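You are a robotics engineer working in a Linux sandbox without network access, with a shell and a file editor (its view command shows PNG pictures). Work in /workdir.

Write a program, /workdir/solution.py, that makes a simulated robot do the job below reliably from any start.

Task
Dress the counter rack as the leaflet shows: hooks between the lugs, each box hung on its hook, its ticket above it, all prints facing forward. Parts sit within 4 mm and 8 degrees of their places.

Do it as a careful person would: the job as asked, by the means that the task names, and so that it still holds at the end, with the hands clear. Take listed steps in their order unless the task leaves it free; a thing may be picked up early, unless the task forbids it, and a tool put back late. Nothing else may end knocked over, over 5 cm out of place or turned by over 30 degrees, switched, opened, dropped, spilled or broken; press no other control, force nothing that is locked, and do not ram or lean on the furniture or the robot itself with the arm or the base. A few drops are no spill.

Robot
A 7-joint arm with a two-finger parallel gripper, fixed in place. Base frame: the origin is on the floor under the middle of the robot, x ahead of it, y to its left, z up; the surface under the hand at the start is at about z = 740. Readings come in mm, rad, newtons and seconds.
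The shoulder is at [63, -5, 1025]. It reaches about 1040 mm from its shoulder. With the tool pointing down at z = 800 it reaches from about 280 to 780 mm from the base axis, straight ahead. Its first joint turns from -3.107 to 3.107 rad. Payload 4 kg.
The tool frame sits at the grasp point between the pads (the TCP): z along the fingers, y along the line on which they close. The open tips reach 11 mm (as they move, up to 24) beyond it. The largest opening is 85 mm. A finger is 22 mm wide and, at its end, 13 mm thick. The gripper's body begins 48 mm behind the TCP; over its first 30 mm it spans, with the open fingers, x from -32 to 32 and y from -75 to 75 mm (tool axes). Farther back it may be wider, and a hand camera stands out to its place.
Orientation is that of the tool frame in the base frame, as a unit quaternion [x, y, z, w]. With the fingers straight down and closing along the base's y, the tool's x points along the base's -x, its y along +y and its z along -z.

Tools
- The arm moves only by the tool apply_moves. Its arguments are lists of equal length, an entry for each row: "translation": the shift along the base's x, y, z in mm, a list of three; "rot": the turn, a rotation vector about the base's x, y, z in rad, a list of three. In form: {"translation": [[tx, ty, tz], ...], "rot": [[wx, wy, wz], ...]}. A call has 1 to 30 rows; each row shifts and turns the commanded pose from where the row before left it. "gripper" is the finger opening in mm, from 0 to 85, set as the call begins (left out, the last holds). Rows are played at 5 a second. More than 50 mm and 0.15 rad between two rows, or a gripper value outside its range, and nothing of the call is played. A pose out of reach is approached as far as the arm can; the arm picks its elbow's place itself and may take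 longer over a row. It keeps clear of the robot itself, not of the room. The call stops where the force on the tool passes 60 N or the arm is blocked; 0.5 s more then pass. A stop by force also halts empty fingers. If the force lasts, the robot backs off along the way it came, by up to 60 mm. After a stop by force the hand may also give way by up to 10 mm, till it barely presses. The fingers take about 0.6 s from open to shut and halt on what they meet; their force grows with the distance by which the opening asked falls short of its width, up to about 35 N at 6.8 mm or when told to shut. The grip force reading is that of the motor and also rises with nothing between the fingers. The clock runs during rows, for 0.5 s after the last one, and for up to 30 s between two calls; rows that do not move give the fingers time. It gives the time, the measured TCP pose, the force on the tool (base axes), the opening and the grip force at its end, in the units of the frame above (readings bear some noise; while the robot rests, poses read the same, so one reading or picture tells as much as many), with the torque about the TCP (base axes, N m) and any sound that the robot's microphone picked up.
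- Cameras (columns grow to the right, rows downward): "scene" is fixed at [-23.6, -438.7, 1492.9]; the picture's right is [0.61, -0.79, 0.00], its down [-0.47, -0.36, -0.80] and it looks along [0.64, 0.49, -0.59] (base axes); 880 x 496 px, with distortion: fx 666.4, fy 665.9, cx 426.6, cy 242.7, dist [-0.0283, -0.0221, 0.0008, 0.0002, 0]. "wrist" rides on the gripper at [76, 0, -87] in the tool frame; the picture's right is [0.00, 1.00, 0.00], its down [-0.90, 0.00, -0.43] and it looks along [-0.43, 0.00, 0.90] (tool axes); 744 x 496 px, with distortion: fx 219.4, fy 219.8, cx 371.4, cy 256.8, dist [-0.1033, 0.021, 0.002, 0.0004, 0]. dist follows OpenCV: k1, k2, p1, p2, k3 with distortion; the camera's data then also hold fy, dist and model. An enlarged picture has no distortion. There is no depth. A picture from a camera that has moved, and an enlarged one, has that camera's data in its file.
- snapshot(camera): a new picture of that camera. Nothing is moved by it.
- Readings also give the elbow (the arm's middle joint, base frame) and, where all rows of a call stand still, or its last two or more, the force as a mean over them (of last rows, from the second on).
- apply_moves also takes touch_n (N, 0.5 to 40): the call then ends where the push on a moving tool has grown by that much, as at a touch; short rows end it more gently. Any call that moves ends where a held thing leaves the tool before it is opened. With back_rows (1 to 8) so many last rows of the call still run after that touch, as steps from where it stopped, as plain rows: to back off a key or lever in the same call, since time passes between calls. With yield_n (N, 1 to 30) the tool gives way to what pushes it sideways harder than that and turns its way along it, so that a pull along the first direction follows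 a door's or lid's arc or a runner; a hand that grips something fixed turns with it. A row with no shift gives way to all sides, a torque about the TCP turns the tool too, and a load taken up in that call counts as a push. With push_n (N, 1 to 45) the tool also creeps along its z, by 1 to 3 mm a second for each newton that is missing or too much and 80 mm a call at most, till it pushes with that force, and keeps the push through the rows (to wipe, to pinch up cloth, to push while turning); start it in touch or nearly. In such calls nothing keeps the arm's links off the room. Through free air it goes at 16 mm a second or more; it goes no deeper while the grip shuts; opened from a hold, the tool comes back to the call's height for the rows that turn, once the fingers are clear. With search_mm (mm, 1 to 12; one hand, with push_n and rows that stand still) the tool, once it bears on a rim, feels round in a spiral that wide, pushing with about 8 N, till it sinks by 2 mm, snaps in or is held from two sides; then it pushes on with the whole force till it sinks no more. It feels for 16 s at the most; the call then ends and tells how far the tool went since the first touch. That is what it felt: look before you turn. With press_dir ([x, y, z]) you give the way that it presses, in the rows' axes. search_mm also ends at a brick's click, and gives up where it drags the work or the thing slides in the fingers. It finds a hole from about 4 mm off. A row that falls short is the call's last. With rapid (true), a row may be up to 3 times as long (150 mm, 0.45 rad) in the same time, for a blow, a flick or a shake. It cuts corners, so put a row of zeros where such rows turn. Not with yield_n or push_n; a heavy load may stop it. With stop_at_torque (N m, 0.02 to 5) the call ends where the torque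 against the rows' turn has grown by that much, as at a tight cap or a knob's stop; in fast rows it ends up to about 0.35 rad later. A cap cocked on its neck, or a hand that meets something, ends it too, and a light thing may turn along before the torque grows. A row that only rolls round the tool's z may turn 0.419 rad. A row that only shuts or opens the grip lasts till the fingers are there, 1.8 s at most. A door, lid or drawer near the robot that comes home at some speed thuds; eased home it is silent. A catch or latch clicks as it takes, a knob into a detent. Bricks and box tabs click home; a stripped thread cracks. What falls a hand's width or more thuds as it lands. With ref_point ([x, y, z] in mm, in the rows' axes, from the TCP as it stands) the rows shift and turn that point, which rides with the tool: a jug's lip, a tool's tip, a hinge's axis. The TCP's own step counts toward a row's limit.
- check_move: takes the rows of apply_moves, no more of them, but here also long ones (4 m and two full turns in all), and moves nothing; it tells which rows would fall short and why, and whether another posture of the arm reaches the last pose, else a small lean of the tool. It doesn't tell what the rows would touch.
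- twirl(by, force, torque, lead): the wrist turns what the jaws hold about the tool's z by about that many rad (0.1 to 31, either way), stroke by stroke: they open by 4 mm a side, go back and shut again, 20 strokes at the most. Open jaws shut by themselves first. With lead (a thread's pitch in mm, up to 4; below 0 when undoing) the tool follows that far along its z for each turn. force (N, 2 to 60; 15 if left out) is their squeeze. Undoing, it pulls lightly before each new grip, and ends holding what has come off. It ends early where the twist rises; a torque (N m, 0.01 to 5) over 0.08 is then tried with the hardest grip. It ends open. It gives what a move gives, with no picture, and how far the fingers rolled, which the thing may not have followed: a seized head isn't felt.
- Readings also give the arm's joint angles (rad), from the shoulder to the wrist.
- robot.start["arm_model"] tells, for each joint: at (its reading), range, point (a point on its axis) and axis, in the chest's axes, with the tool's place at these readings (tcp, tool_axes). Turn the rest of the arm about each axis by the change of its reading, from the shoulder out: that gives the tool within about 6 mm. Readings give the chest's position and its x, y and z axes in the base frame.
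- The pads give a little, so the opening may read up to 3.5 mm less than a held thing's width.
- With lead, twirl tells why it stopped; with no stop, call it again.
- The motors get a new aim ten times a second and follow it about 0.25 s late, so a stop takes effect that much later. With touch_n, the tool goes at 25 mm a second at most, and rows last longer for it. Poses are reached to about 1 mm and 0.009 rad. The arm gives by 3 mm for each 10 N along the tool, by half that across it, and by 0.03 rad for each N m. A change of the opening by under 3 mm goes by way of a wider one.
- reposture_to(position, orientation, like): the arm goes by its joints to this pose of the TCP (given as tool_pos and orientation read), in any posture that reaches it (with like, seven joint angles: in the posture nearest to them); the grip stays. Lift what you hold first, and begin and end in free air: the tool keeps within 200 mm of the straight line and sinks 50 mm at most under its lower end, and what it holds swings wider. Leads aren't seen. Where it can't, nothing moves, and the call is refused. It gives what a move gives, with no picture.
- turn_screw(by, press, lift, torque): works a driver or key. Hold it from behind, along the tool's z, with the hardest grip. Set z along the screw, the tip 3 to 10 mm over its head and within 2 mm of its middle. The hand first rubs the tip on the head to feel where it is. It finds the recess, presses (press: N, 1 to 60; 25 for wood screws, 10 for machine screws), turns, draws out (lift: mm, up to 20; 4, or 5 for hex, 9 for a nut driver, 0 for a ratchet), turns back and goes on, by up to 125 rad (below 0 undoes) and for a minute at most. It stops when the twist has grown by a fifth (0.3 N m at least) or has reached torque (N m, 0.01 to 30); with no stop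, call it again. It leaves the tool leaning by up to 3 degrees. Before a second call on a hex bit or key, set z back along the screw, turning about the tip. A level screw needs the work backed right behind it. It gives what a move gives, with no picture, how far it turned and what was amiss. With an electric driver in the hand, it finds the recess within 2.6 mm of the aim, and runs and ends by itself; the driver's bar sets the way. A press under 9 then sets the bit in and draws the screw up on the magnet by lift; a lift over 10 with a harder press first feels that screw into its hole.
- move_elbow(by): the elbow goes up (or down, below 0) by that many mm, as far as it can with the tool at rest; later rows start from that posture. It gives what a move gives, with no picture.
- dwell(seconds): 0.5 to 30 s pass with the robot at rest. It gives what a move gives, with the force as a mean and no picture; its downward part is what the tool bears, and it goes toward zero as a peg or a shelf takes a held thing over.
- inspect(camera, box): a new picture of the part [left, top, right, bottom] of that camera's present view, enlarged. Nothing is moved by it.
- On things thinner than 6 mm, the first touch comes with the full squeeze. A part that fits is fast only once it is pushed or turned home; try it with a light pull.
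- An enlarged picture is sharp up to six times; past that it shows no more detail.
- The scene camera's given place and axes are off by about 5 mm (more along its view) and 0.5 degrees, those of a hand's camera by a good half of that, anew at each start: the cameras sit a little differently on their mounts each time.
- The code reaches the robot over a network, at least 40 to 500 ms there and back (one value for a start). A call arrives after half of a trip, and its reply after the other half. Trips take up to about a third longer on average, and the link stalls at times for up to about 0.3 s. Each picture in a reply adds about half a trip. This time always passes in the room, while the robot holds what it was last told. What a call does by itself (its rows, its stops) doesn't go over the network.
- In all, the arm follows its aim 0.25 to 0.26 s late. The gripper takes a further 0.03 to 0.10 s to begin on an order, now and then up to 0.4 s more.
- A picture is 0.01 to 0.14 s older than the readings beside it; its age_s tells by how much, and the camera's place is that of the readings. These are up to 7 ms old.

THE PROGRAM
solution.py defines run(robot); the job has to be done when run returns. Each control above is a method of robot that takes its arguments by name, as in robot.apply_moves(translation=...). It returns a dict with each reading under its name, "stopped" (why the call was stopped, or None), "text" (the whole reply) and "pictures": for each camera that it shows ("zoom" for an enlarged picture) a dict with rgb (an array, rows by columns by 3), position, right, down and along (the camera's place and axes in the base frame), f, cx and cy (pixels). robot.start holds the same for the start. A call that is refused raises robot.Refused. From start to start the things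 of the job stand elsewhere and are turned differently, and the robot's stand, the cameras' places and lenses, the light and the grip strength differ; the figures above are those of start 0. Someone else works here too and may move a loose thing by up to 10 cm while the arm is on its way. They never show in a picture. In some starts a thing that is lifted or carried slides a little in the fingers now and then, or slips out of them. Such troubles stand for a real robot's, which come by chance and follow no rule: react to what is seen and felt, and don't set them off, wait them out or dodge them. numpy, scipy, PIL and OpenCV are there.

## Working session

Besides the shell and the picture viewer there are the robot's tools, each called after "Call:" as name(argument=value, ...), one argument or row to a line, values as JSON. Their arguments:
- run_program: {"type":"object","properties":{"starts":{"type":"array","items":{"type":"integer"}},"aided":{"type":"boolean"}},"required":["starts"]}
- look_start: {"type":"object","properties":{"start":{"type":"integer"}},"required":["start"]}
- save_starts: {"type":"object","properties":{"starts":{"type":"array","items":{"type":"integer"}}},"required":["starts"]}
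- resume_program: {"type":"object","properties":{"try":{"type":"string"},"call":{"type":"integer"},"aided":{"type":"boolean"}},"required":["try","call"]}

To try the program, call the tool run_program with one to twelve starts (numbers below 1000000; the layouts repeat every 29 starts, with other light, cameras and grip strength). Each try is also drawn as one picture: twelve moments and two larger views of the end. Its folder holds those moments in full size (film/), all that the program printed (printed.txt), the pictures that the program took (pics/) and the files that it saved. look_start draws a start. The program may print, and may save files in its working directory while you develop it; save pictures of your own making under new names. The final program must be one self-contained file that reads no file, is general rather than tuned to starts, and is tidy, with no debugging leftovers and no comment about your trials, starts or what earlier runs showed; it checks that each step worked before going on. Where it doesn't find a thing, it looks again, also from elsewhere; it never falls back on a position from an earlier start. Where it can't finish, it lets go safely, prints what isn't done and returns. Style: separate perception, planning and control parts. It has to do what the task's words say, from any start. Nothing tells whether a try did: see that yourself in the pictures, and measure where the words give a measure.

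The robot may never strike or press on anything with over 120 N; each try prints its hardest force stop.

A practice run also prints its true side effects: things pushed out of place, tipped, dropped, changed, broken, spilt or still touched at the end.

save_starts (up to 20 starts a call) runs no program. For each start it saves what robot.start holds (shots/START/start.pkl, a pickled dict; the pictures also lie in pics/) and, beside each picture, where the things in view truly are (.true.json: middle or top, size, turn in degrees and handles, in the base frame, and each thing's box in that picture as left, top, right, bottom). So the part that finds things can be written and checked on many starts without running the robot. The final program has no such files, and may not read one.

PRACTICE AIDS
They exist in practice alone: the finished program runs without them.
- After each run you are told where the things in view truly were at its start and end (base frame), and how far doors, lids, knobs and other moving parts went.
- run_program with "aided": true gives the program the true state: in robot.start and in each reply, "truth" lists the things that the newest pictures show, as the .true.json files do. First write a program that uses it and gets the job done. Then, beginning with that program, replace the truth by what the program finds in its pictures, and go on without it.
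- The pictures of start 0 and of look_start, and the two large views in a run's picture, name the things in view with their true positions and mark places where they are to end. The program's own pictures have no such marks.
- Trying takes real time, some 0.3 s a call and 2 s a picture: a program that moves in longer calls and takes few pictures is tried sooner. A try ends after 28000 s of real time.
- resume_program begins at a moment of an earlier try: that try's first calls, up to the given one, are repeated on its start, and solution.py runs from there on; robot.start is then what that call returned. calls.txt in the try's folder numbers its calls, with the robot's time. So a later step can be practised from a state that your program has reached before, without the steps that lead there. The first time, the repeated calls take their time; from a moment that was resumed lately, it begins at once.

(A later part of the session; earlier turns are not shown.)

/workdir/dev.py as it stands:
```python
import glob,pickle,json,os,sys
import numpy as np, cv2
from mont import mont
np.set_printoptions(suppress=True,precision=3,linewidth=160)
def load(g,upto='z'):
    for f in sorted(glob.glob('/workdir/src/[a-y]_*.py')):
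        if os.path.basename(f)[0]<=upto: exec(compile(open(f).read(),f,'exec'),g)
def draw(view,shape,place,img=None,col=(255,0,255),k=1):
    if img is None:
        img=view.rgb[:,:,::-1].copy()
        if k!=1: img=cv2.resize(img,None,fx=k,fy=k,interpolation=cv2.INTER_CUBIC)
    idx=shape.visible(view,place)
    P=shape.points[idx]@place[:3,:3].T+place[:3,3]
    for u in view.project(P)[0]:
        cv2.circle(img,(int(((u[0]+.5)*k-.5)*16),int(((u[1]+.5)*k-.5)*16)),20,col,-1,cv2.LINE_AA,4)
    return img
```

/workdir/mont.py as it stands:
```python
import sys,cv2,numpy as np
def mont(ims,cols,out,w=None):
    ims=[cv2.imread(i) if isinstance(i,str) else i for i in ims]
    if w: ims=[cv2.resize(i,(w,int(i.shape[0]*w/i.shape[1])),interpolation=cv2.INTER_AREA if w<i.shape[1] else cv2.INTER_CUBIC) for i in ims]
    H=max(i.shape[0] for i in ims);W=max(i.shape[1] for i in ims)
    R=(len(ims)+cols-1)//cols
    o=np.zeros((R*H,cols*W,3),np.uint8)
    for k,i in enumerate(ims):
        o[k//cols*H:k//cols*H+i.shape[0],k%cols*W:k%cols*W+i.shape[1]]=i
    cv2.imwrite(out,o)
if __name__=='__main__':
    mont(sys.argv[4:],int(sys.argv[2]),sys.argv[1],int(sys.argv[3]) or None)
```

```bash
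cd /workdir && ls && wc -l src/* exp1.py dev.py && cat src/a_geom.py src/b_shapes.py
```

```text
dev.py
exp1.py
geo.py
lay.py
lib0.py
meas1.py
meas2.py
meas3.py
meas4.py
meas5.py
meas6.py
meas7.py
meas8.py
mont.py
oldshape.py
pics
runs
shots
solution.py
src
start0
tmp
  105 src/a_geom.py
  138 src/b_shapes.py
  171 src/c_fit.py
   83 src/k_arm.py
  103 src/m_control.py
   27 src/z_dev.py
  131 exp1.py
   16 dev.py
  774 total
import itertools

import cv2
import numpy as np
from scipy.spatial.transform import Rotation

# ======================================================================================
# Geometry helpers.  A pose is a 4 x 4 matrix; lengths are in mm, angles in rad.
# ======================================================================================

UP = np.array([0.0, 0.0, 1.0])


def pose(position=(0, 0, 0), turn=(0, 0, 0)):
    """The pose with this position and this rotation (a matrix or a rotation vector)."""
    turn = np.asarray(turn, float)
    out = np.eye(4)
    out[:3, :3] = turn if turn.ndim == 2 else cv2.Rodrigues(turn)[0]
    out[:3, 3] = position
    return out


def nudge(six):
    return pose(six[:3], six[3:6])


def inverse(p):
    return pose(-p[:3, :3].T @ p[:3, 3], p[:3, :3].T)


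def apply(p, points):
    return np.asarray(points, float) @ p[:3, :3].T + p[:3, 3]


def turn_between(a, b):
    """The rotation vector, in base axes, that turns pose a into pose b."""
    return Rotation.from_matrix(b[:3, :3] @ a[:3, :3].T).as_rotvec()


def apart(a, b):
    """Distance and angle between two poses."""
    return np.linalg.norm(a[:3, 3] - b[:3, 3]), np.linalg.norm(turn_between(a, b))


def shifted(p, by):
    return pose(by) @ p


def yaw_of(p):
    return np.arctan2(p[1, 0], p[0, 0])


def wrap(angle):
    return (angle + np.pi) % (2 * np.pi) - np.pi


def unit(v):
    return v / (np.linalg.norm(v, axis=-1, keepdims=True) + 1e-12)


class Block:
    """A cuboid, given by two corners in a frame."""

    def __init__(self, low, high, frame=None):
        low, high = np.minimum(low, high), np.maximum(low, high)
        self.frame = (np.eye(4) if frame is None else frame) @ pose((low + high) / 2)
        self.half = (high - low) / 2

    def moved(self, by):
        return Block(-self.half, self.half, by @ self.frame)

    def corners(self):
        return apply(self.frame, np.array(list(itertools.product((-1, 1), repeat=3))) * self.half)

    def edges(self):
        c = self.corners()
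        return [(c[i], c[i | bit]) for i in range(8) for bit in (1, 2, 4) if not i & bit]

    def distance(self, points):
        """Distance of points from the surface, below zero inside."""
        d = np.abs(apply(inverse(self.frame), points)) - self.half
        return np.linalg.norm(np.maximum(d, 0), axis=-1) + np.minimum(d.max(axis=-1), 0)

    def hides(self, eye, points, grow=-0.15):
        """Which of the points lie behind this block as seen from the eye."""
        back = inverse(self.frame)
        eye = apply(back, eye)
        way = apply(back, points) - eye
        way[np.abs(way) < 1e-9] = 1e-9
        a, b = (-self.half - grow - eye) / way, (self.half + grow - eye) / way
        enter, leave = np.minimum(a, b).max(axis=-1), np.maximum(a, b).min(axis=-1)
        return (enter < leave) & (enter < 1) & (leave > 0)


def outline(points, closed=True):
    points = [np.array(p, float) for p in points]
    return list(zip(points, points[1:] + points[:1] if closed else points[1:]))


def level_rectangle(x0, x1, y0, y1, z):
    return outline([(x0, y0, z), (x1, y0, z), (x1, y1, z), (x0, y1, z)])


def upright_rectangle(x0, x1, y, z0, z1):
    return outline([(x0, y, z0), (x1, y, z0), (x1, y, z1), (x0, y, z1)])


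# ======================================================================================
# The things.  In each one's frame x points to the right, y to the back and z up.
# ======================================================================================

PIXEL_CENTRE = 0.0
TABLE_Z = 740.0
ORDER = ("red", "green", "blue")            # the leaflet's order, from left to right

# Rack: origin on the table, under the middle of the bar.
BASE_TOP, BAR_TOP, LUG_TOP, PITCH = 8.2, 185.5, 191.0, 90.0
LABEL = (-100.15, 100.15, -83.1, -52.8)
# Hook: origin in the middle of the head's underside, where it rests on a bar.
HEAD_WIDTH, HEAD_DEPTH, HEAD_TOP, HOLDER_TOP = 26.0, 14.4, 17.0, 56.0
PRONG_Z, PRONG_BEND, PRONG_TIP = -27.0, -59.0, (0.0, -68.0, -22.6)
# Box: origin in the middle of its top face, under the tab.
BOX_SIZES = {"red": (54.0, 18.0, 88.0), "green": (50.0, 22.0, 80.0), "blue": (52.0, 22.0, 62.0)}
TAB_TOP, HOLE_MIDDLE, HANGS_BELOW, HANGS_AHEAD = 26.0, 11.5, 17.0, 36.5
# Ticket: origin in the middle of the card's lower edge, above the tongue.
CARD_WIDTH, CARD_DEPTH, CARD_TOP, TONGUE_WIDTH, TONGUE, TICKET_STANDS = 54.0, 2.6, 36.0, 16.0, 14.0, 19.0


class Shape:
    """What a thing looks like (edge points, by faces) and what it fills (blocks).  A face is a normal
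    and a list of edges; it counts in a picture only when it is not seen at a grazing angle."""

    def __init__(self, faces, blocks, spacing=1.5):
        edges = {}
        for normal, lines in faces:
            for a, b in lines:
                key = tuple(sorted([tuple(np.round(a, 2)), tuple(np.round(b, 2))]))
                edges.setdefault(key, []).append(normal)
        points, ways, normals = [], [], []
        for ends, facing in edges.items():
            a, b = np.array(ends)
            length = np.linalg.norm(b - a)
            count = int(np.clip(length / spacing, 2, 24))
            margin = min(1.0 / length, 0.25)
            points.append(a + np.linspace(margin, 1 - margin, count)[:, None] * (b - a))
            ways.append(np.tile((b - a) / length, (count, 1)))
            normals.append(np.tile([facing[0], facing[-1]], (count, 1, 1)))
        self.points, self.ways, self.normals = np.vstack(points), np.vstack(ways), np.vstack(normals)
        self.blocks = blocks

    def visible(self, view, place):
        """Indices of the edge points that this view shows with the thing at this place."""
        eye = apply(inverse(place), view.eye)
        seen = view.sees(apply(place, self.points), margin=4)
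        seen &= np.einsum("nkj,nj->nk", self.normals, unit(eye - self.points)).max(axis=1) > 0.17
        for block in self.blocks:
            seen &= ~block.hides(eye, self.points)
        return np.flatnonzero(seen)


def faces_of(block):
    corners, edges, faces = block.frame[:3, 3], block.edges(), []
    for axis, sign in itertools.product(range(3), (-1, 1)):
        normal = sign * block.frame[:3, axis]
        faces.append((normal, [e for e in edges if min((p - corners) @ normal for p in e) > 0]))
    return faces


FRONT, BACK = np.array([0.0, -1, 0]), np.array([0.0, 1, 0])


def rack_shape():
    base = Block((-154.5, -89.7, 0), (154.5, 44.7, BASE_TOP))
    bar = Block((-135, -3, BAR_TOP - 20), (135, 3, BAR_TOP))
    posts = [Block((x - 7.7, -7.7, BASE_TOP), (x + 7.7, 7.7, LUG_TOP - 0.3)) for x in (-143, 143)]
    faces = [(UP, level_rectangle(*LABEL, BASE_TOP)), faces_of(base)[5]] + faces_of(bar)[2:]
    faces += [face for post in posts for face in faces_of(post)]
    for x, side in itertools.product((-PITCH, 0, PITCH), (-1, 1)):
        faces.append((UP, level_rectangle(x + 16 * side, x + 20 * side, -3, 3, LUG_TOP)))
    return Shape(faces, [base, bar] + posts)


def seat_shape():
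    """The bar and the two lugs around one hook's place, in the frame of a hook that sits there."""
    lugs = [(UP, level_rectangle(16 * s, 20 * s, -3, 3, LUG_TOP - BAR_TOP)) for s in (-1, 1)]
    rims = [(UP, [(np.array([a, y, 0.0]), np.array([b, y, 0.0]))])
            for a, b in ((-45, -22), (-13, 13), (22, 45)) for y in (-3, 3)]
    return Shape(lugs + rims, [], spacing=1.0)


def hook_shape():
    w, d = HEAD_WIDTH / 2, HEAD_DEPTH / 2
    head = Block((-w, -d, 0), (w, d, HEAD_TOP))
    plates = [Block((-w, -d, -34), (w, -4, 0)), Block((-w, 4, -18), (w, d, 0))]
    faces = faces_of(head) + [(UP, level_rectangle(-9.55, 9.55, -2.2, 2.2, HEAD_TOP)),
                              (FRONT, upright_rectangle(-w, w, -d, -34, 0)),
                              (BACK, upright_rectangle(-w, w, d, -18, 0))]
    for x in (-1.9, 1.9):
        faces.append((UP, [(np.array([x, -12, PRONG_Z]), np.array([x, PRONG_BEND, PRONG_Z]))]))
    prong = Block((-1.5, PRONG_TIP[1] - 2, PRONG_Z - 2), (1.5, -d, PRONG_Z + 1))
    return Shape(faces, [head] + plates + [prong])


def box_shape(colour):
    width, depth, height = BOX_SIZES[colour]
    body = Block((-width / 2, -depth / 2, -height), (width / 2, depth / 2, 0))
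    rim = [(-18, 0), (18, 0), (18, 15), (14, TAB_TOP), (-14, TAB_TOP), (-18, 15)]
    hole = [(-7.5, 6), (7.5, 6), (7.5, 15), (0, 19.3), (-7.5, 15)]
    faces = faces_of(body) + [(UP, level_rectangle(-14, 14, -0.7, 0.7, TAB_TOP)[::2])]
    for normal in (FRONT, BACK):
        faces += [(normal, outline([(x, 0.7 * normal[1], z) for x, z in line])) for line in (rim, hole)]
    tab = [Block((-18, -0.7, 0), (18, 0.7, 6)), Block((-14, -0.7, 19.3), (14, 0.7, TAB_TOP))]
    tab += [Block((7.5 * s, -0.7, 6), (17 * s, 0.7, 19)) for s in (-1, 1)]
    return Shape(faces, [body] + tab, spacing=2.0)


def ticket_shape():
    w, d = CARD_WIDTH / 2, CARD_DEPTH / 2
    card = Block((-w, -d, 0), (w, d, CARD_TOP))
    tongue = Block((-TONGUE_WIDTH / 2, -d, -TONGUE), (TONGUE_WIDTH / 2, d, 0))
    band = [(np.array([-w, -d, 20.5]), np.array([w, -d, 20.5]))]
    return Shape(faces_of(card) + [(FRONT, band)], [card, tongue], spacing=2.0)


RACK, SEAT, HOOK, TICKET = rack_shape(), seat_shape(), hook_shape(), ticket_shape()
LABEL_ONLY = Shape([(UP, level_rectangle(*LABEL, BASE_TOP))], [])
BOXES = {colour: box_shape(colour) for colour in ORDER}


def tip_reach(gap):
    """How far the finger tips reach beyond the TCP at this opening."""
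    return 24.0 - 13.0 * (max(gap - 7, 0) / 78.0) ** 2.2


def hand_blocks(gap):
    """The hand, in the tool frame: fingers first, then links, body, cameras and wrist."""
    g, tip = gap / 2, tip_reach(gap)
    blocks = [Block((-11, s * g, tip - 39), (11, s * (g + 13), tip)) for s in (-1, 1)]
    blocks += [Block((-19, s * max(g - 3, 0), -48), (19, s * (g + 33), tip - 39)) for s in (-1, 1)]
    return blocks + [Block((-34, -max(g + 33, 64), -90), (34, max(g + 33, 64), -48)),
                     Block((40, -23, -125), (100, 23, -76)),
                     Block((-46, -46, -330), (46, 46, -90)),
                     Block((40, -48, -205), (85, 48, -140))]
```

```bash
cd /workdir && cat src/c_fit.py src/k_arm.py
```

```text
# ======================================================================================
# Perception: pictures and fitting a shape's edges to them
# ======================================================================================

class View:
    """A picture with its camera.  `given` is the camera's reported pose, `pose` the corrected one."""

    def __init__(self, picture, correction=None, zoom_error=0.0):
        self.rgb = np.ascontiguousarray(picture["rgb"])
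        self.given = pose(picture["position"], Rotation.from_matrix(
            np.column_stack([picture["right"], picture["down"], picture["along"]])).as_matrix())
        self.pose = self.given if correction is None else self.given @ correction
        self.focal = np.array([picture["f"], picture.get("fy", picture["f"])], float) * (1 + zoom_error)
        self.centre = np.array([picture["cx"], picture["cy"]], float) - PIXEL_CENTRE
        self.lens = np.array(picture.get("dist", np.zeros(5)), float)
        self.size = np.array(self.rgb.shape[1::-1])
        self.blockers = []
        self._blurred = {}

    @property
    def eye(self):
        return self.pose[:3, 3]

    def project(self, points, camera=None):
        """Pixels and depths of points."""
        local = apply(inverse(self.pose if camera is None else camera), points)
        depth = local[..., 2]
        x, y = (np.clip(local[..., i] / np.maximum(depth, 1e-3), -2.6, 2.6) for i in (0, 1))
        if self.lens.any():
            k1, k2, p1, p2, k3 = self.lens
            rr = np.minimum(x * x + y * y, 6.0 if k2 > 0 else 1.5)
            gain = 1 + rr * (k1 + rr * (k2 + rr * k3))
            x, y = (x * gain + 2 * p1 * x * y + p2 * (rr + 2 * x * x),
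                    y * gain + p1 * (rr + 2 * y * y) + 2 * p2 * x * y)
        return np.stack([x, y], axis=-1) * self.focal + self.centre, depth

    def rays(self, pixels):
        matrix = np.array([[self.focal[0], 0, self.centre[0]], [0, self.focal[1], self.centre[1]], [0, 0, 1]])
        flat = cv2.undistortPointsIter(np.asarray(pixels, float).reshape(-1, 1, 2), matrix, self.lens, None, None,
                                       (cv2.TERM_CRITERIA_COUNT, 30, 0)).reshape(-1, 2)
        return unit(np.column_stack([flat, np.ones(len(flat))]) @ self.pose[:3, :3].T)

    def on_level(self, pixels, z):
        """Where the rays of these pixels meet the level plane at height z."""
        rays = self.rays(pixels)
        return self.eye + rays * ((z - self.eye[2]) / np.minimum(rays[:, 2], -1e-3))[:, None]

    def sees(self, points, margin=2):
        pixels, depth = self.project(points)
        seen = (depth > 20) & np.all((pixels > margin) & (pixels < self.size - 1 - margin), axis=-1)
        for block in self.blockers:
            seen &= ~block.hides(self.eye, points)
        return seen

    def blurred(self, sigma):
        sigma = 0.7 * 1.5 ** round(np.log(max(sigma, 0.7) / 0.7) / np.log(1.5))
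        if sigma not in self._blurred:
            self._blurred[sigma] = cv2.GaussianBlur(self.rgb.astype(np.float32), (0, 0), sigma)
        return self._blurred[sigma]

    def colours(self, points, sigma=0.7):
        return sample(self.blurred(sigma), self.project(points)[0])


def sample(image, pixels):
    """Bilinear look-up of an image at an array of pixels."""
    flat = pixels.reshape(-1, 2).astype(np.float32)
    grid = np.zeros((-(-len(flat) // 1024) * 1024, 2), np.float32)
    grid[:len(flat)] = flat
    out = cv2.remap(image, grid.reshape(-1, 1024, 2), None, cv2.INTER_LINEAR, borderMode=cv2.BORDER_REPLICATE)
    return out.reshape(len(grid), -1)[:len(flat)].reshape(pixels.shape[:-1] + image.shape[2:])


class EdgeProfiles:
    """The picture's contrast across each visible edge point, and how the unknowns move the points."""

    STEPS = 24

    def __init__(self, view, shape, model, x, sigma, reach):
        place, camera = model(x, view)
        index = shape.visible(view, place)
        points = shape.points[index]
        pixels, depth = view.project(apply(place, points), camera)
        along = view.project(apply(place, points + 0.5 * shape.ways[index]), camera)[0] - pixels
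        scale = view.focal[0] / depth
        keep = np.linalg.norm(along, axis=1) > 0.06 * scale
        self.index, points, pixels, along = index[keep], points[keep], pixels[keep], unit(along[keep])
        self.count = len(points)
        if not self.count:
            return
        self.scale = np.median(scale[keep])
        self.step = max(0.5, reach * self.scale / self.STEPS)
        self.pixels, self.normal = pixels, along[:, ::-1] * (1, -1)
        self.slope = np.empty((self.count, len(x)))
        for i, probe in enumerate(np.diag(sigma * 0.01)):
            place, camera = model(x + probe, view)
            moved = view.project(apply(place, points), camera)[0] - pixels
            self.slope[:, i] = (moved * self.normal).sum(axis=1) * 100 / self.step
        offsets = np.arange(-self.STEPS - 1, self.STEPS + 2) * self.step
        line = pixels[:, None] + offsets[None, :, None] * self.normal[:, None]
        image = view.blurred(0.8 * self.step)
        side = along[:, None] * max(1.5, self.step)
        colour = sum(sample(image, line + k * side) for k in (-1, 0, 1)) / 3
        change = np.linalg.norm(colour[:, 2:] - colour[:, :-2], axis=2)
        self.contrast = change / np.sqrt(colour[:, 1:-1].mean(axis=2) / 100 + 0.25) / min(1.0, self.step)

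    def scores(self, trials):
        strength = self.contrast / (self.contrast + 25)
        at = np.clip(np.rint(trials @ self.slope.T).astype(int) + self.STEPS, 0, 2 * self.STEPS)
        return strength[np.arange(self.count), at].sum(axis=1)

    def peaks(self, expected, width):
        """For each point the offset, in steps, of the contrast peak that suits best, and its worth."""
        c = self.contrast
        middle, left, right = c[:, 1:-1], c[:, :-2], c[:, 2:]
        offsets = np.arange(1 - self.STEPS, self.STEPS) + 0.5 * (right - left) / np.maximum(
            2 * middle - left - right, 1e-6)
        worth = np.where((middle >= left) & (middle > right), middle / (middle + 25), 0)
        worth = worth * np.exp(-0.5 * np.minimum(((offsets - expected[:, None]) / width) ** 2, 60))
        best = worth.argmax(axis=1)
        rows = np.arange(self.count)
        return np.clip(offsets[rows, best], -self.STEPS, self.STEPS), worth[rows, best]


class Fit:
    """The outcome of an edge fit: the unknowns, and the share of edge points found in the pictures."""

    def __init__(self, x, support, count):
        self.x, self.support, self.count = x, support, count
        self.place = None


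def fit_edges(views, shape, model, sigma, reaches, search=True):
    """Find the unknowns x, each expected within its sigma of 0, that lay the shape's edges on those in
    the views.  model(x, view) gives the shape's pose and the camera's; reaches are the half widths, in
    mm, of the strips searched beside the edges, from coarse to fine."""
    sigma = np.asarray(sigma, float)
    x = np.zeros(len(sigma))
    dice = np.random.default_rng(1)
    support = count = 0
    for stage, reach in enumerate(reaches):
        strips = [s for s in (EdgeProfiles(v, shape, model, x, sigma, reach) for v in views) if s.count]
        count = sum(s.count for s in strips)
        if count < 12:
            return Fit(x, 0.0, count)
        slope = np.vstack([s.slope for s in strips])
        step = np.zeros(len(x))
        if search and stage < 2:
            spread = np.linalg.cholesky(np.linalg.inv(np.eye(len(x)) + slope.T @ slope / count / 14 ** 2))
            for shrink in (1.0, 0.5, 0.25, 0.12):
                trials = step + np.vstack([np.zeros(len(x)), dice.normal(size=(700, len(x))) @ spread.T * shrink])
                score = sum(s.scores(trials) for s in strips) / count
                step = trials[np.argmax(score - 0.004 * ((x / sigma + trials) ** 2).sum(axis=1))]
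        for width in (4, 3, 2.5, 2, 2, 2):
            offset, worth = map(np.concatenate, zip(*(s.peaks(s.slope @ step, width) for s in strips)))
            weight = worth * min(1.0, 60 / count) / width
            step = np.linalg.solve(slope.T @ (slope * weight[:, None]) + np.eye(len(x)),
                                   slope.T @ (weight * offset) - x / sigma)
        x = x + step * sigma
        support = np.mean(worth > 0.17)
    return Fit(x, support, count)


def fit_place(views, shape, guess, sigma, reaches, pivot=(0, 0, 0), search=True):
    """The pose of a shape near a guess; sigma gives the doubt along and about the shape's own axes."""
    there, back = guess @ pose(pivot), pose(-np.array(pivot, float))
    fit = fit_edges(views, shape, lambda x, view: (there @ nudge(x) @ back, view.pose), sigma, reaches, search)
    fit.place = there @ nudge(fit.x) @ back
    return fit


# ======================================================================================
# Planning: the arm's postures
# ======================================================================================

def tool_turn(heading, tilt):
    """The tool's rotation with the fingers leaning by tilt toward heading, the camera on that side."""
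    c, s, ct, st = np.cos(heading), np.sin(heading), np.cos(tilt), np.sin(tilt)
    x, z = np.array([c * ct, s * ct, st]), np.array([c * st, s * st, -ct])
    return np.column_stack([x, np.cross(z, x), z])


class Kinematics:
    def __init__(self, start):
        model = start["arm_model"]
        chest = pose(start["chest position"], np.array(start["chest axes"]).T)
        self.at = np.array(model["at"])
        self.low, self.high = np.array(model["range"]).T
        self.points = apply(chest, model["point"])
        self.axes = unit(np.array(model["axis"]) @ chest[:3, :3].T)
        self.tool = chest @ pose(model["tcp"], np.array(model["tool_axes"]).T)
        self.shoulder = np.array([*self.points[0, :2], self.points[1, 2]])

    def forward(self, joints):
        """The tool's pose, its Jacobian and a point on each joint's axis."""
        turn, shift = np.eye(3), np.zeros(3)
        points, axes = np.empty((7, 3)), np.empty((7, 3))
        for i in range(7):
            points[i], axes[i] = turn @ self.points[i] + shift, turn @ self.axes[i]
            turn = turn @ cv2.Rodrigues(self.axes[i] * (joints[i] - self.at[i]))[0]
            shift = points[i] - turn @ self.points[i]
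        tool = pose(shift, turn) @ self.tool
        return tool, np.vstack([np.cross(axes, tool[:3, 3] - points).T / 300, axes.T]), points

    def solve(self, goal, joints, free=(0, 1, 2, 3, 4, 5, 6)):
        """Joint angles near the given ones that put the tool at the goal, or None."""
        joints, free = np.array(joints, float), list(free)
        for _ in range(30):
            tool, jacobian, _ = self.forward(joints)
            miss = np.r_[(goal[:3, 3] - tool[:3, 3]) / 300, turn_between(tool, goal)]
            if miss @ miss < 4e-6:
                return joints
            j = jacobian[:, free]
            change = j.T @ np.linalg.solve(j @ j.T + (1e-4 + 0.02 * min(miss @ miss, 1)) * np.eye(6), miss)
            joints[free] += change * min(1, 0.5 / np.abs(change).max())
            joints[3] = max(joints[3], 0.02)
        return None

    def strain(self, joints):
        """How awkward a posture is: near a joint's end, near a singular wrist, or with the elbow aside."""
        room = np.minimum(joints - self.low, self.high - joints)
        if room.min() < 0.06 or joints[3] < 0.3:
            return np.inf
        return (0.5 * joints[2] ** 2 + 8 * np.sum(np.maximum(0, 0.4 - room) ** 2)
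                + 8 * max(0, 0.35 - abs(joints[5])) ** 2 + 3 * max(0, 0.75 - joints[3]) ** 2)

    def posture(self, goals):
        """The easiest posture for the first of these poses from which the others can be followed.
        Gives its strain and its joint angles; the strain is infinite where there is none."""
        goal = goals[0]
        bearing = np.arctan2(*(goal[:3, 3] - self.shoulder)[1::-1]) * np.sign(self.axes[0, 2])
        upright = np.array([bearing, 0.6, 0, 1.3, 0, 1.2, 0])
        tool, jacobian, _ = self.forward(upright)
        x = tool[:3, :3].T @ goal[:3, 0]
        upright[6] = np.sign(jacobian[3:, 6] @ tool[:3, 2]) * np.arctan2(x[1], x[0])
        upright = self.solve(goal, upright, (0, 1, 3, 4, 5, 6))
        best = (np.inf, None)
        for swivel in () if upright is None else (0, 0.3, -0.3, 0.6, -0.6, 0.9, -0.9):
            if 0.5 * swivel ** 2 >= best[0]:
                break
            first = self.solve(goal, np.r_[upright[:2], swivel, upright[3:]], (0, 1, 3, 4, 5, 6))
            if first is None:
                continue
            joints = first = wrap(first)
            worst = self.strain(first)
            for later in goals[1:]:
                if worst < best[0]:
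                    joints = self.solve(later, joints)
                    worst = np.inf if joints is None else max(worst, self.strain(joints))
            if worst < best[0]:
                best = (worst, first)
        return best
```

```bash
cd /workdir && cat src/m_control.py src/z_dev.py exp1.py dev.py
```

```text
# ======================================================================================
# Control: moving the arm and taking pictures
# ======================================================================================

class Trouble(Exception):
    """A step did not go as planned."""


class Arm:
    def __init__(self, robot):
        self.robot = robot
        self.kinematics = Kinematics(robot.start)
        self._read(robot.start)
        first = View(robot.start["pictures"]["wrist"])
        self.lens = first
        self.mounts = [inverse(self.tool) @ first.given]
        self.correction = np.eye(4)
        self.zoom_error = 0.0

    def _read(self, reply):
        self.tool = pose(reply["tool_pos"], Rotation.from_quat(reply["orientation"]).as_matrix())
        self.joints = np.array(reply["joint angles"])
        self.gap = reply["finger_gap"]
        self.force = np.array(reply.get("mean force", reply["contact_force"]))
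        self.stopped = reply["stopped"]
        self.reply = reply  # DEV
        return reply

    @property
    def mount(self):
        """The hand camera's reported pose in the tool frame, averaged over the pictures so far."""
        mounts = np.array(self.mounts)
        return pose(mounts[:, :3, 3].mean(axis=0), Rotation.from_matrix(mounts[:, :3, :3]).mean().as_matrix())

    @property
    def camera(self):
        """The hand camera's corrected pose in the tool frame."""
        return self.mount @ self.correction

    def move(self, *goals, speed=150.0, **options):
        """Go through these poses on straight lines; true if the way was not cut short."""
        shifts, turns, at = [], [], self.tool
        for goal in goals:
            shift, turn = goal[:3, 3] - at[:3, 3], turn_between(at, goal)
            rows = max(1, int(np.ceil(max(np.linalg.norm(shift) * 5 / speed, np.linalg.norm(turn) / 0.13))))
            shifts += [(shift / rows).tolist()] * rows
            turns += [(turn / rows).tolist()] * rows
            at = goal
        for i in range(0, len(shifts), 30):
            self._read(self.robot.apply_moves(translation=shifts[i:i + 30], rot=turns[i:i + 30], **options))
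            note("move", self, goals[-1], options)  # DEV
            if self.stopped:
                return False
        distance, angle = apart(self.tool, goals[-1])
        return distance < 6 and angle < 0.04

    def settle(self, goal, within=0.35):
        """Take out what is left of the distance to a goal in free air."""
        for _ in range(5):
            distance, angle = apart(self.tool, goal)
            if distance < within and angle < 0.004:
                break
            self.move(goal, speed=60)

    def grip(self, gap):
        still = [[0.0, 0.0, 0.0]] * 3
        self._read(self.robot.apply_moves(translation=still, rot=still, gripper=float(gap)))
        note("grip", self, self.tool, gap)  # DEV

    def rest(self, seconds=0.5):
        self._read(self.robot.dwell(seconds=seconds))

    def swing(self, goal, joints):
        """Go by the joints to a pose in the given posture."""
        try:
            self._read(self.robot.reposture_to(position=goal[:3, 3].tolist(), like=joints.tolist(),
                                               orientation=Rotation.from_matrix(goal[:3, :3]).as_quat().tolist()))
        except self.robot.Refused as refusal:
            raise Trouble(f"the arm cannot swing there: {refusal}")
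        note("swing", self, goal, joints.round(2))  # DEV

    def picture(self, points=None, margin=0.0):
        """A picture from the hand camera: all of its view, or enlarged around these points."""
        if points is None:
            reply = self.robot.snapshot(camera="wrist")
        else:
            pixels, depth = self.lens.project(points, self.tool @ self.camera)
            extra = margin * self.lens.focal[0] / max(np.median(depth), 50)
            low, high = pixels.min(axis=0) - extra, pixels.max(axis=0) + extra
            half = np.minimum(np.maximum((high - low) / 2, self.lens.size / 12), self.lens.size / 2)
            middle = np.clip((low + high) / 2, half, self.lens.size - half)
            box = [int(round(v)) for v in (*(middle - half), *(middle + half))]
            reply = self.robot.inspect(camera="wrist", box=box)
        picture = reply["pictures"]["wrist" if points is None else "zoom"]
        self.seen = reply.get("truth")  # DEV
        view = View(picture, self.correction, self.zoom_error)
        self.mounts.append(inverse(self.tool) @ view.given)
        view.tool = view.given @ inverse(self.mount)
        view.blockers = [block.moved(view.tool) for block in hand_blocks(self.gap)[:5]]
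        keep_picture(view, picture, self)  # DEV
        return view


import pickle, time
np.set_printoptions(suppress=True, precision=2, linewidth=200)
LOG = open("log.txt", "w")
COUNT = [0]
def log(*a):
    print(*a, file=LOG, flush=True)
def note(kind, arm, goal, extra):
    r = arm.reply
    log(f"    {kind} t={r['t']} at {arm.tool[:3,3]} miss {arm.tool[:3,3]-goal[:3,3]} {np.linalg.norm(turn_between(arm.tool,goal)):.3f} F {arm.force} gap {arm.gap} {extra or '' if isinstance(extra,dict) else extra} {arm.stopped or ''}",
        *[l for l in r['text'].split('\n') if l.split(':')[0] not in ('t','tool_pos','orientation','contact_force','mean force','wrist_torque','finger_gap','grasp_force','joint angles','elbow','chest position','chest axes',"joints allow a turn about the tool's z of") and l!=arm.stopped and not l.startswith('stopped')])
def keep_picture(view, picture, arm):
    COUNT[0] += 1
    view.number = COUNT[0]
    log(f"    picture {COUNT[0]} f={picture['f']}")
    p = dict(picture); p['rgb'] = cv2.imencode('.jpg', picture['rgb'], [cv2.IMWRITE_JPEG_QUALITY, 97, cv2.IMWRITE_JPEG_SAMPLING_FACTOR, cv2.IMWRITE_JPEG_SAMPLING_FACTOR_444])[1]
    with open("views.pkl", "ab") as f:
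        pickle.dump(dict(n=COUNT[0], pic=p, correction=arm.correction, zoom_error=arm.zoom_error, tool=getattr(view,'tool',None), gap=arm.gap, truth=arm.seen), f)
def show(tag, view, shape, fit):
    place = getattr(fit, 'place', fit)
    log(f"  {tag} pic {getattr(view,'number',0)} at {place[:3,3]} rot {np.degrees(Rotation.from_matrix(place[:3,:3]).as_euler('xyz'))}", *([f"support {fit.support:.2f} n {fit.count} x {fit.x[:3]} {np.degrees(fit.x[3:6])}"] if hasattr(fit,'place') else []))
    img = view.rgb[:, :, ::-1].copy()
    for u in view.project(apply(place, shape.points[shape.visible(view, place)]))[0]:
        cv2.circle(img, (int(u[0] * 16), int(u[1] * 16)), 20, (255, 0, 255), -1, cv2.LINE_AA, 4)
    cv2.putText(img, f"{getattr(view,'number',0)} {tag}", (5, 25), 0, 0.9, (0, 255, 255), 2)
    cv2.imwrite(f"o{getattr(view,'number',0):03d}_{tag.replace(' ','_')}.jpg", img)

def truth(arm, name):
    return [t for t in TRUTH if t['name'] == name]
def tpose(t, local):
    return pose(t['centre'], [0, 0, np.radians(t['yaw'])]) @ pose(local)
SAFE = 1040
def travel(arm, goals, safe=SAFE):
    g = goals[0]; up = g.copy(); up[2, 3] = max(g[2, 3], safe)
    strain, joints = arm.kinematics.posture([up] + list(goals))
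    if joints is None: raise Trouble('no posture')
    if arm.tool[2, 3] < safe - 5:
        a = arm.tool.copy(); a[2, 3] = safe; arm.move(a)
    arm.swing(up, joints)
    if up[2, 3] > g[2, 3]: arm.move(g)
def pts(shape, place): return apply(place, np.vstack([b.corners() for b in shape.blocks]))
def look_from(arm, point, heading, tilt, distance, aside=0.0):
    R = tool_turn(heading, tilt); eye = np.array(point) + distance * UP + aside * np.array([np.cos(heading), np.sin(heading), 0])
    return pose(eye - R @ arm.camera[:3, 3], R)
def calibrate(arm, rack):
    views = []; h = yaw_of(rack) + np.pi / 2
    for turn, y in ((-1.4, -90), (1.4, -90), (0, -10)):
        for back in (0, 40, 80, 120):
            g = look_from(arm, apply(rack, (0, y - back, BAR_TOP)), h + turn, 0.35, 190)
            if arm.kinematics.posture([g])[1] is not None: break
        travel(arm, [g], 1000); arm.rest()
        views.append(arm.picture(apply(rack, [(x, yy, z) for x in (-115, 115) for yy, z in ((-90, 0), (0, 190))]), 10))
    base = [v.focal.copy() for v in views]
    for shape, reaches in ((LABEL_ONLY, (12, 6, 3)), (RACK, (2.5, 1.5, 1.2))):
        c0, r0 = arm.correction, rack
        def model(x, view):
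            return r0 @ nudge([x[6], x[7], x[8], 0, 0, x[9]]), view.given @ c0 @ nudge(x)
        f = fit_edges(views, shape, model, [3, 3, 3, .005, .005, .005, 3, 3, .3, .02], reaches, search=False)
        rack = model(f.x, views[0])[0]; arm.correction = c0 @ nudge(f.x)
        for v in views: v.pose = v.given @ arm.correction
        log('calib', arm.correction[:3, 3], turn_between(np.eye(4), arm.correction) * 1000, f.support, rack[:3, 3], np.degrees(yaw_of(rack)))
    for v in views: show('rack', v, RACK, rack)
    return rack
def held(arm, shape, hand, tag, pivot, extra=None, margin=10):
    arm.rest()
    P = pts(shape, arm.tool @ hand)
    v = arm.picture(P if extra is None else np.vstack([P, extra]), margin)
    f = fit_place([v], shape, v.tool @ hand, [.5, 2, 2, .05, .02, .02], (5, 2.5, 1.2, 1), pivot); show(tag, v, shape, f)
    T = [t for t in arm.seen if t['name'] == NAMES[id(shape)]]
    if T:
        t = min(T, key=lambda t: np.linalg.norm(t['centre'] - v.tool[:3, 3]))
        log('  TRUE in hand', apply(inverse(v.tool), t['centre']), 'at', t['centre'], t['yaw'], t['tilt'], 'gap', arm.gap, 't', arm.reply['t'])
    else: log('  TRUE not seen; gap', arm.gap)
    return inverse(v.tool) @ f.place, v
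NAMES = {id(HOOK): 'display hook', id(TICKET): 'hook ticket', id(BOXES['red']): 'crayon box', id(BOXES['green']): 'chalk box', id(BOXES['blue']): 'paper clip box'}
def grasp_pose(tilt, point):
    return pose(point, tool_turn(np.pi / 2, tilt))
def pick(arm, shape, place, grasp, width, tag, sigma, pivot):
    g = place @ grasp
    above = shifted(g, 60 * UP)
    travel(arm, [above, g]); arm.grip(min(85, width + 18)); arm.rest()
    v = arm.picture(pts(shape, place), 12)
    f = fit_place([v], shape, place, sigma, (5, 2.5, 1.2, 1), pivot); show(tag + ' before', v, shape, f)
    log('  TRUE before', [(t['centre'], t['yaw']) for t in arm.seen if t['name'] == NAMES[id(shape)]])
    place = f.place; flat = pose(place[:3, 3], [0, 0, yaw_of(place)]); g = flat @ grasp
    arm.move(shifted(g, 30 * UP)); arm.move(g, speed=50); arm.settle(g, .6)
    hand = inverse(arm.tool) @ place
    arm.grip(0); arm.grip(0); held(arm, shape, hand, tag + ' shut', pivot)
    arm.move(shifted(arm.tool, 50 * UP), speed=50)
    return held(arm, shape, hand, tag + ' lifted', pivot)[0]
def run(robot):
    try: run2(robot)
    except Trouble as e: log('TROUBLE', e)
def run2(robot):
    global TRUTH
    arm = Arm(robot); TRUTH = list(robot.start['truth'])
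    hooks = sorted(truth(arm, 'display hook'), key=lambda t: t['centre'][1])
    c = np.mean([t['centre'] for t in TRUTH if 'box' in t['name']], 0)
    if not truth(arm, 'counter rack'):
        travel(arm, [pose([*(c[:2] * 1.0), 1100], tool_turn(np.arctan2(c[1], c[0]), .4))]); TRUTH += [t for t in robot.snapshot(camera='wrist')['truth'] if t['name'] == 'counter rack']
    rack = calibrate(arm, tpose(truth(arm, 'counter rack')[0], (0, 22.5, -95)))
    tilt = np.radians(22)
    for x, y in ((-300, -130), (0, -170), (280, -90)):
        g = look_from(arm, apply(rack, (x, y, 0)), yaw_of(rack) + np.pi / 2, .4, 420)
        travel(arm, [g]); arm.rest(); arm.picture()
        for t in arm.seen:
            old = [o for o in TRUTH if o['name'] == t['name']]
            if len(old) < (3 if t['name'] in ('display hook', 'hook ticket') else 1) and all(o['centre'] != t['centre'] for o in old): TRUTH.append(t)
    hooks = sorted(truth(arm, 'display hook'), key=lambda t: -apply(inverse(rack), t['centre'])[0])
    seats = [rack @ pose((x, 0, BAR_TOP)) for x in (-PITCH, 0, PITCH)]
    for i, seat in enumerate(seats):
        R = tool_turn(np.pi / 2, tilt); grasp = pose(np.array([0, 0, 8.5]) - R[:, 2] * tip_reach(26) - R[:, 0] * 1, R)
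        hand = pick(arm, HOOK, tpose(hooks[i], (0, 31.8, 9)), grasp, 26, f'hook{i}', [2, 2, .3, .01, .005, .02], (0, 0, 17))
        at = lambda *d: seat @ pose(d) @ inverse(hand)
        travel(arm, [at(0, -2, 45), at(0, 0, 0)])
        hand, v = held(arm, HOOK, hand, f'hook{i} over', (0, 0, 17), apply(seat, [(-25, 0, 0), (25, 0, 0)]), 4)
        v.blockers += [b.moved(v.tool @ hand) for b in HOOK.blocks]
        f = fit_place([v], SEAT, seat, [.7, .7, .1, .001, .001, .002], (2, 1.2, 1)); show('seat', v, SEAT, f)
        arm.move(at(0, -2, 24), speed=40, touch_n=4); arm.settle(at(0, 0, 23))
        arm.move(at(0, 0, -1.5), speed=10, touch_n=4); log('  hook at', (inverse(seat) @ arm.tool @ hand)[:3, 3])
        arm.grip(45); arm.move(shifted(arm.tool, 45 * UP), speed=80); arm.rest()
        v = arm.picture(pts(HOOK, seat), 8); f = fit_place([v], HOOK, seat, [1, 1, .3, .03, .01, .02], (3, 1.5, 1), (0, 0, 0)); show(f'hook{i} done', v, HOOK, f)
        seats[i] = f.place
    for seat, colour, name in zip(seats, ORDER, ('crayon box', 'chalk box', 'paper clip box')):
        t = truth(arm, name)[0]; w, d, h = BOX_SIZES[colour]; shape = BOXES[colour]
        try:
            hand = pick(arm, shape, tpose(t, (0, 0, (h + 26) / 2 - 26)), grasp_pose(tilt, (0, -2, -9)), w + 4, colour, [2, 2, .3, .003, .003, .03], (0, 0, 0))
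        except Trouble as e:
            log(e); continue
        at = lambda y, z: pose(apply(seat, (0, y, z)), rack[:3, :3]) @ inverse(hand)
        travel(arm, [at(-82, PRONG_TIP[2] - HOLE_MIDDLE), at(-36, -40)], 1060)
        hand, v = held(arm, shape, hand, f'{colour} ahead', (0, 0, 0), margin=10)
        arm.settle(at(-78, PRONG_TIP[2] - HOLE_MIDDLE), .8)
        arm.move(at(-67, PRONG_TIP[2] - HOLE_MIDDLE), at(-57, PRONG_Z - HOLE_MIDDLE), at(-HANGS_AHEAD, PRONG_Z - HOLE_MIDDLE), speed=20, touch_n=4)
        arm.move(at(-HANGS_AHEAD, PRONG_Z - HANGS_BELOW + .7), speed=20)
        
        arm.grip(w + 16); arm.move(arm.tool @ pose((0, 0, -70)), speed=80); arm.rest(1)
        g = pose(apply(seat, (0, -HANGS_AHEAD, PRONG_Z - HANGS_BELOW)), rack[:3, :3])
        v = arm.picture(pts(shape, g), 8); show(f'{colour} done', v, shape, fit_place([v], shape, g, [1, 2, .5, .03, .03, .05], (4, 2, 1), (0, 0, 17)))
    tickets = sorted(truth(arm, 'hook ticket'), key=lambda t: np.hypot(*t['centre'][:2]))
    for seat, t in zip(seats, (tickets[1], tickets[2], tickets[0])):
        tilt = np.radians(25)
        hand = pick(arm, TICKET, tpose(t, (0, 0, -11)), grasp_pose(tilt, (0, -3, 28)), 54, 'ticket', [2, 2, .3, .05, .005, .02], (0, 0, 0))
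        at = lambda *d: seat @ pose(d) @ inverse(hand)
        travel(arm, [at(0, 0, HEAD_TOP + TONGUE + 8), at(0, 0, 17)], 1060)
        hand, v = held(arm, TICKET, hand, 'ticket over', (0, 0, 28), pts(HOOK, seat)[:8], 4)
        v.blockers += [b.moved(v.tool @ hand) for b in TICKET.blocks]
        f = fit_place([v], HOOK, seat, [1, 1, .1, .02, .005, .01], (2, 1.2, 1)); show('slot', v, HOOK, f); seat = f.place
        arm.settle(at(0, 0, HEAD_TOP + TONGUE + 2))
        held(arm, TICKET, hand, 'ticket near', (0, 0, 28), pts(HOOK, seat)[:8], 4)
        arm.move(at(0, 0, HEAD_TOP - 1), speed=8, touch_n=4); log('  ticket at', (inverse(seat) @ arm.tool @ hand)[:3, 3])
        arm.grip(72); arm.move(shifted(arm.tool, 50 * UP), speed=80); arm.rest()
        g = seat @ pose((0, 0, HEAD_TOP))
        v = arm.picture(pts(TICKET, g), 8); show('ticket done', v, TICKET, fit_place([v], TICKET, g, [1, 1, 1, .05, .02, .03], (4, 2, 1)))
    for h, t in ((0, .9),):
        R = tool_turn(yaw_of(rack) + np.pi / 2 + h, t); g = pose(apply(rack, (0, -30, 170)) - R @ (40, 0, 170), R)
        travel(arm, [g], 1060); arm.rest(); show('end', arm.picture(pts(RACK, rack), 10), LABEL_ONLY, rack)
import glob,pickle,json,os,sys
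import numpy as np, cv2
from mont import mont
np.set_printoptions(suppress=True,precision=3,linewidth=160)
def load(g,upto='z'):
    for f in sorted(glob.glob('/workdir/src/[a-y]_*.py')):
        if os.path.basename(f)[0]<=upto: exec(compile(open(f).read(),f,'exec'),g)
def draw(view,shape,place,img=None,col=(255,0,255),k=1):
    if img is None:
        img=view.rgb[:,:,::-1].copy()
        if k!=1: img=cv2.resize(img,None,fx=k,fy=k,interpolation=cv2.INTER_CUBIC)
    idx=shape.visible(view,place)
    P=shape.points[idx]@place[:3,:3].T+place[:3,3]
    for u in view.project(P)[0]:
        cv2.circle(img,(int(((u[0]+.5)*k-.5)*16),int(((u[1]+.5)*k-.5)*16)),20,col,-1,cv2.LINE_AA,4)
    return img
```

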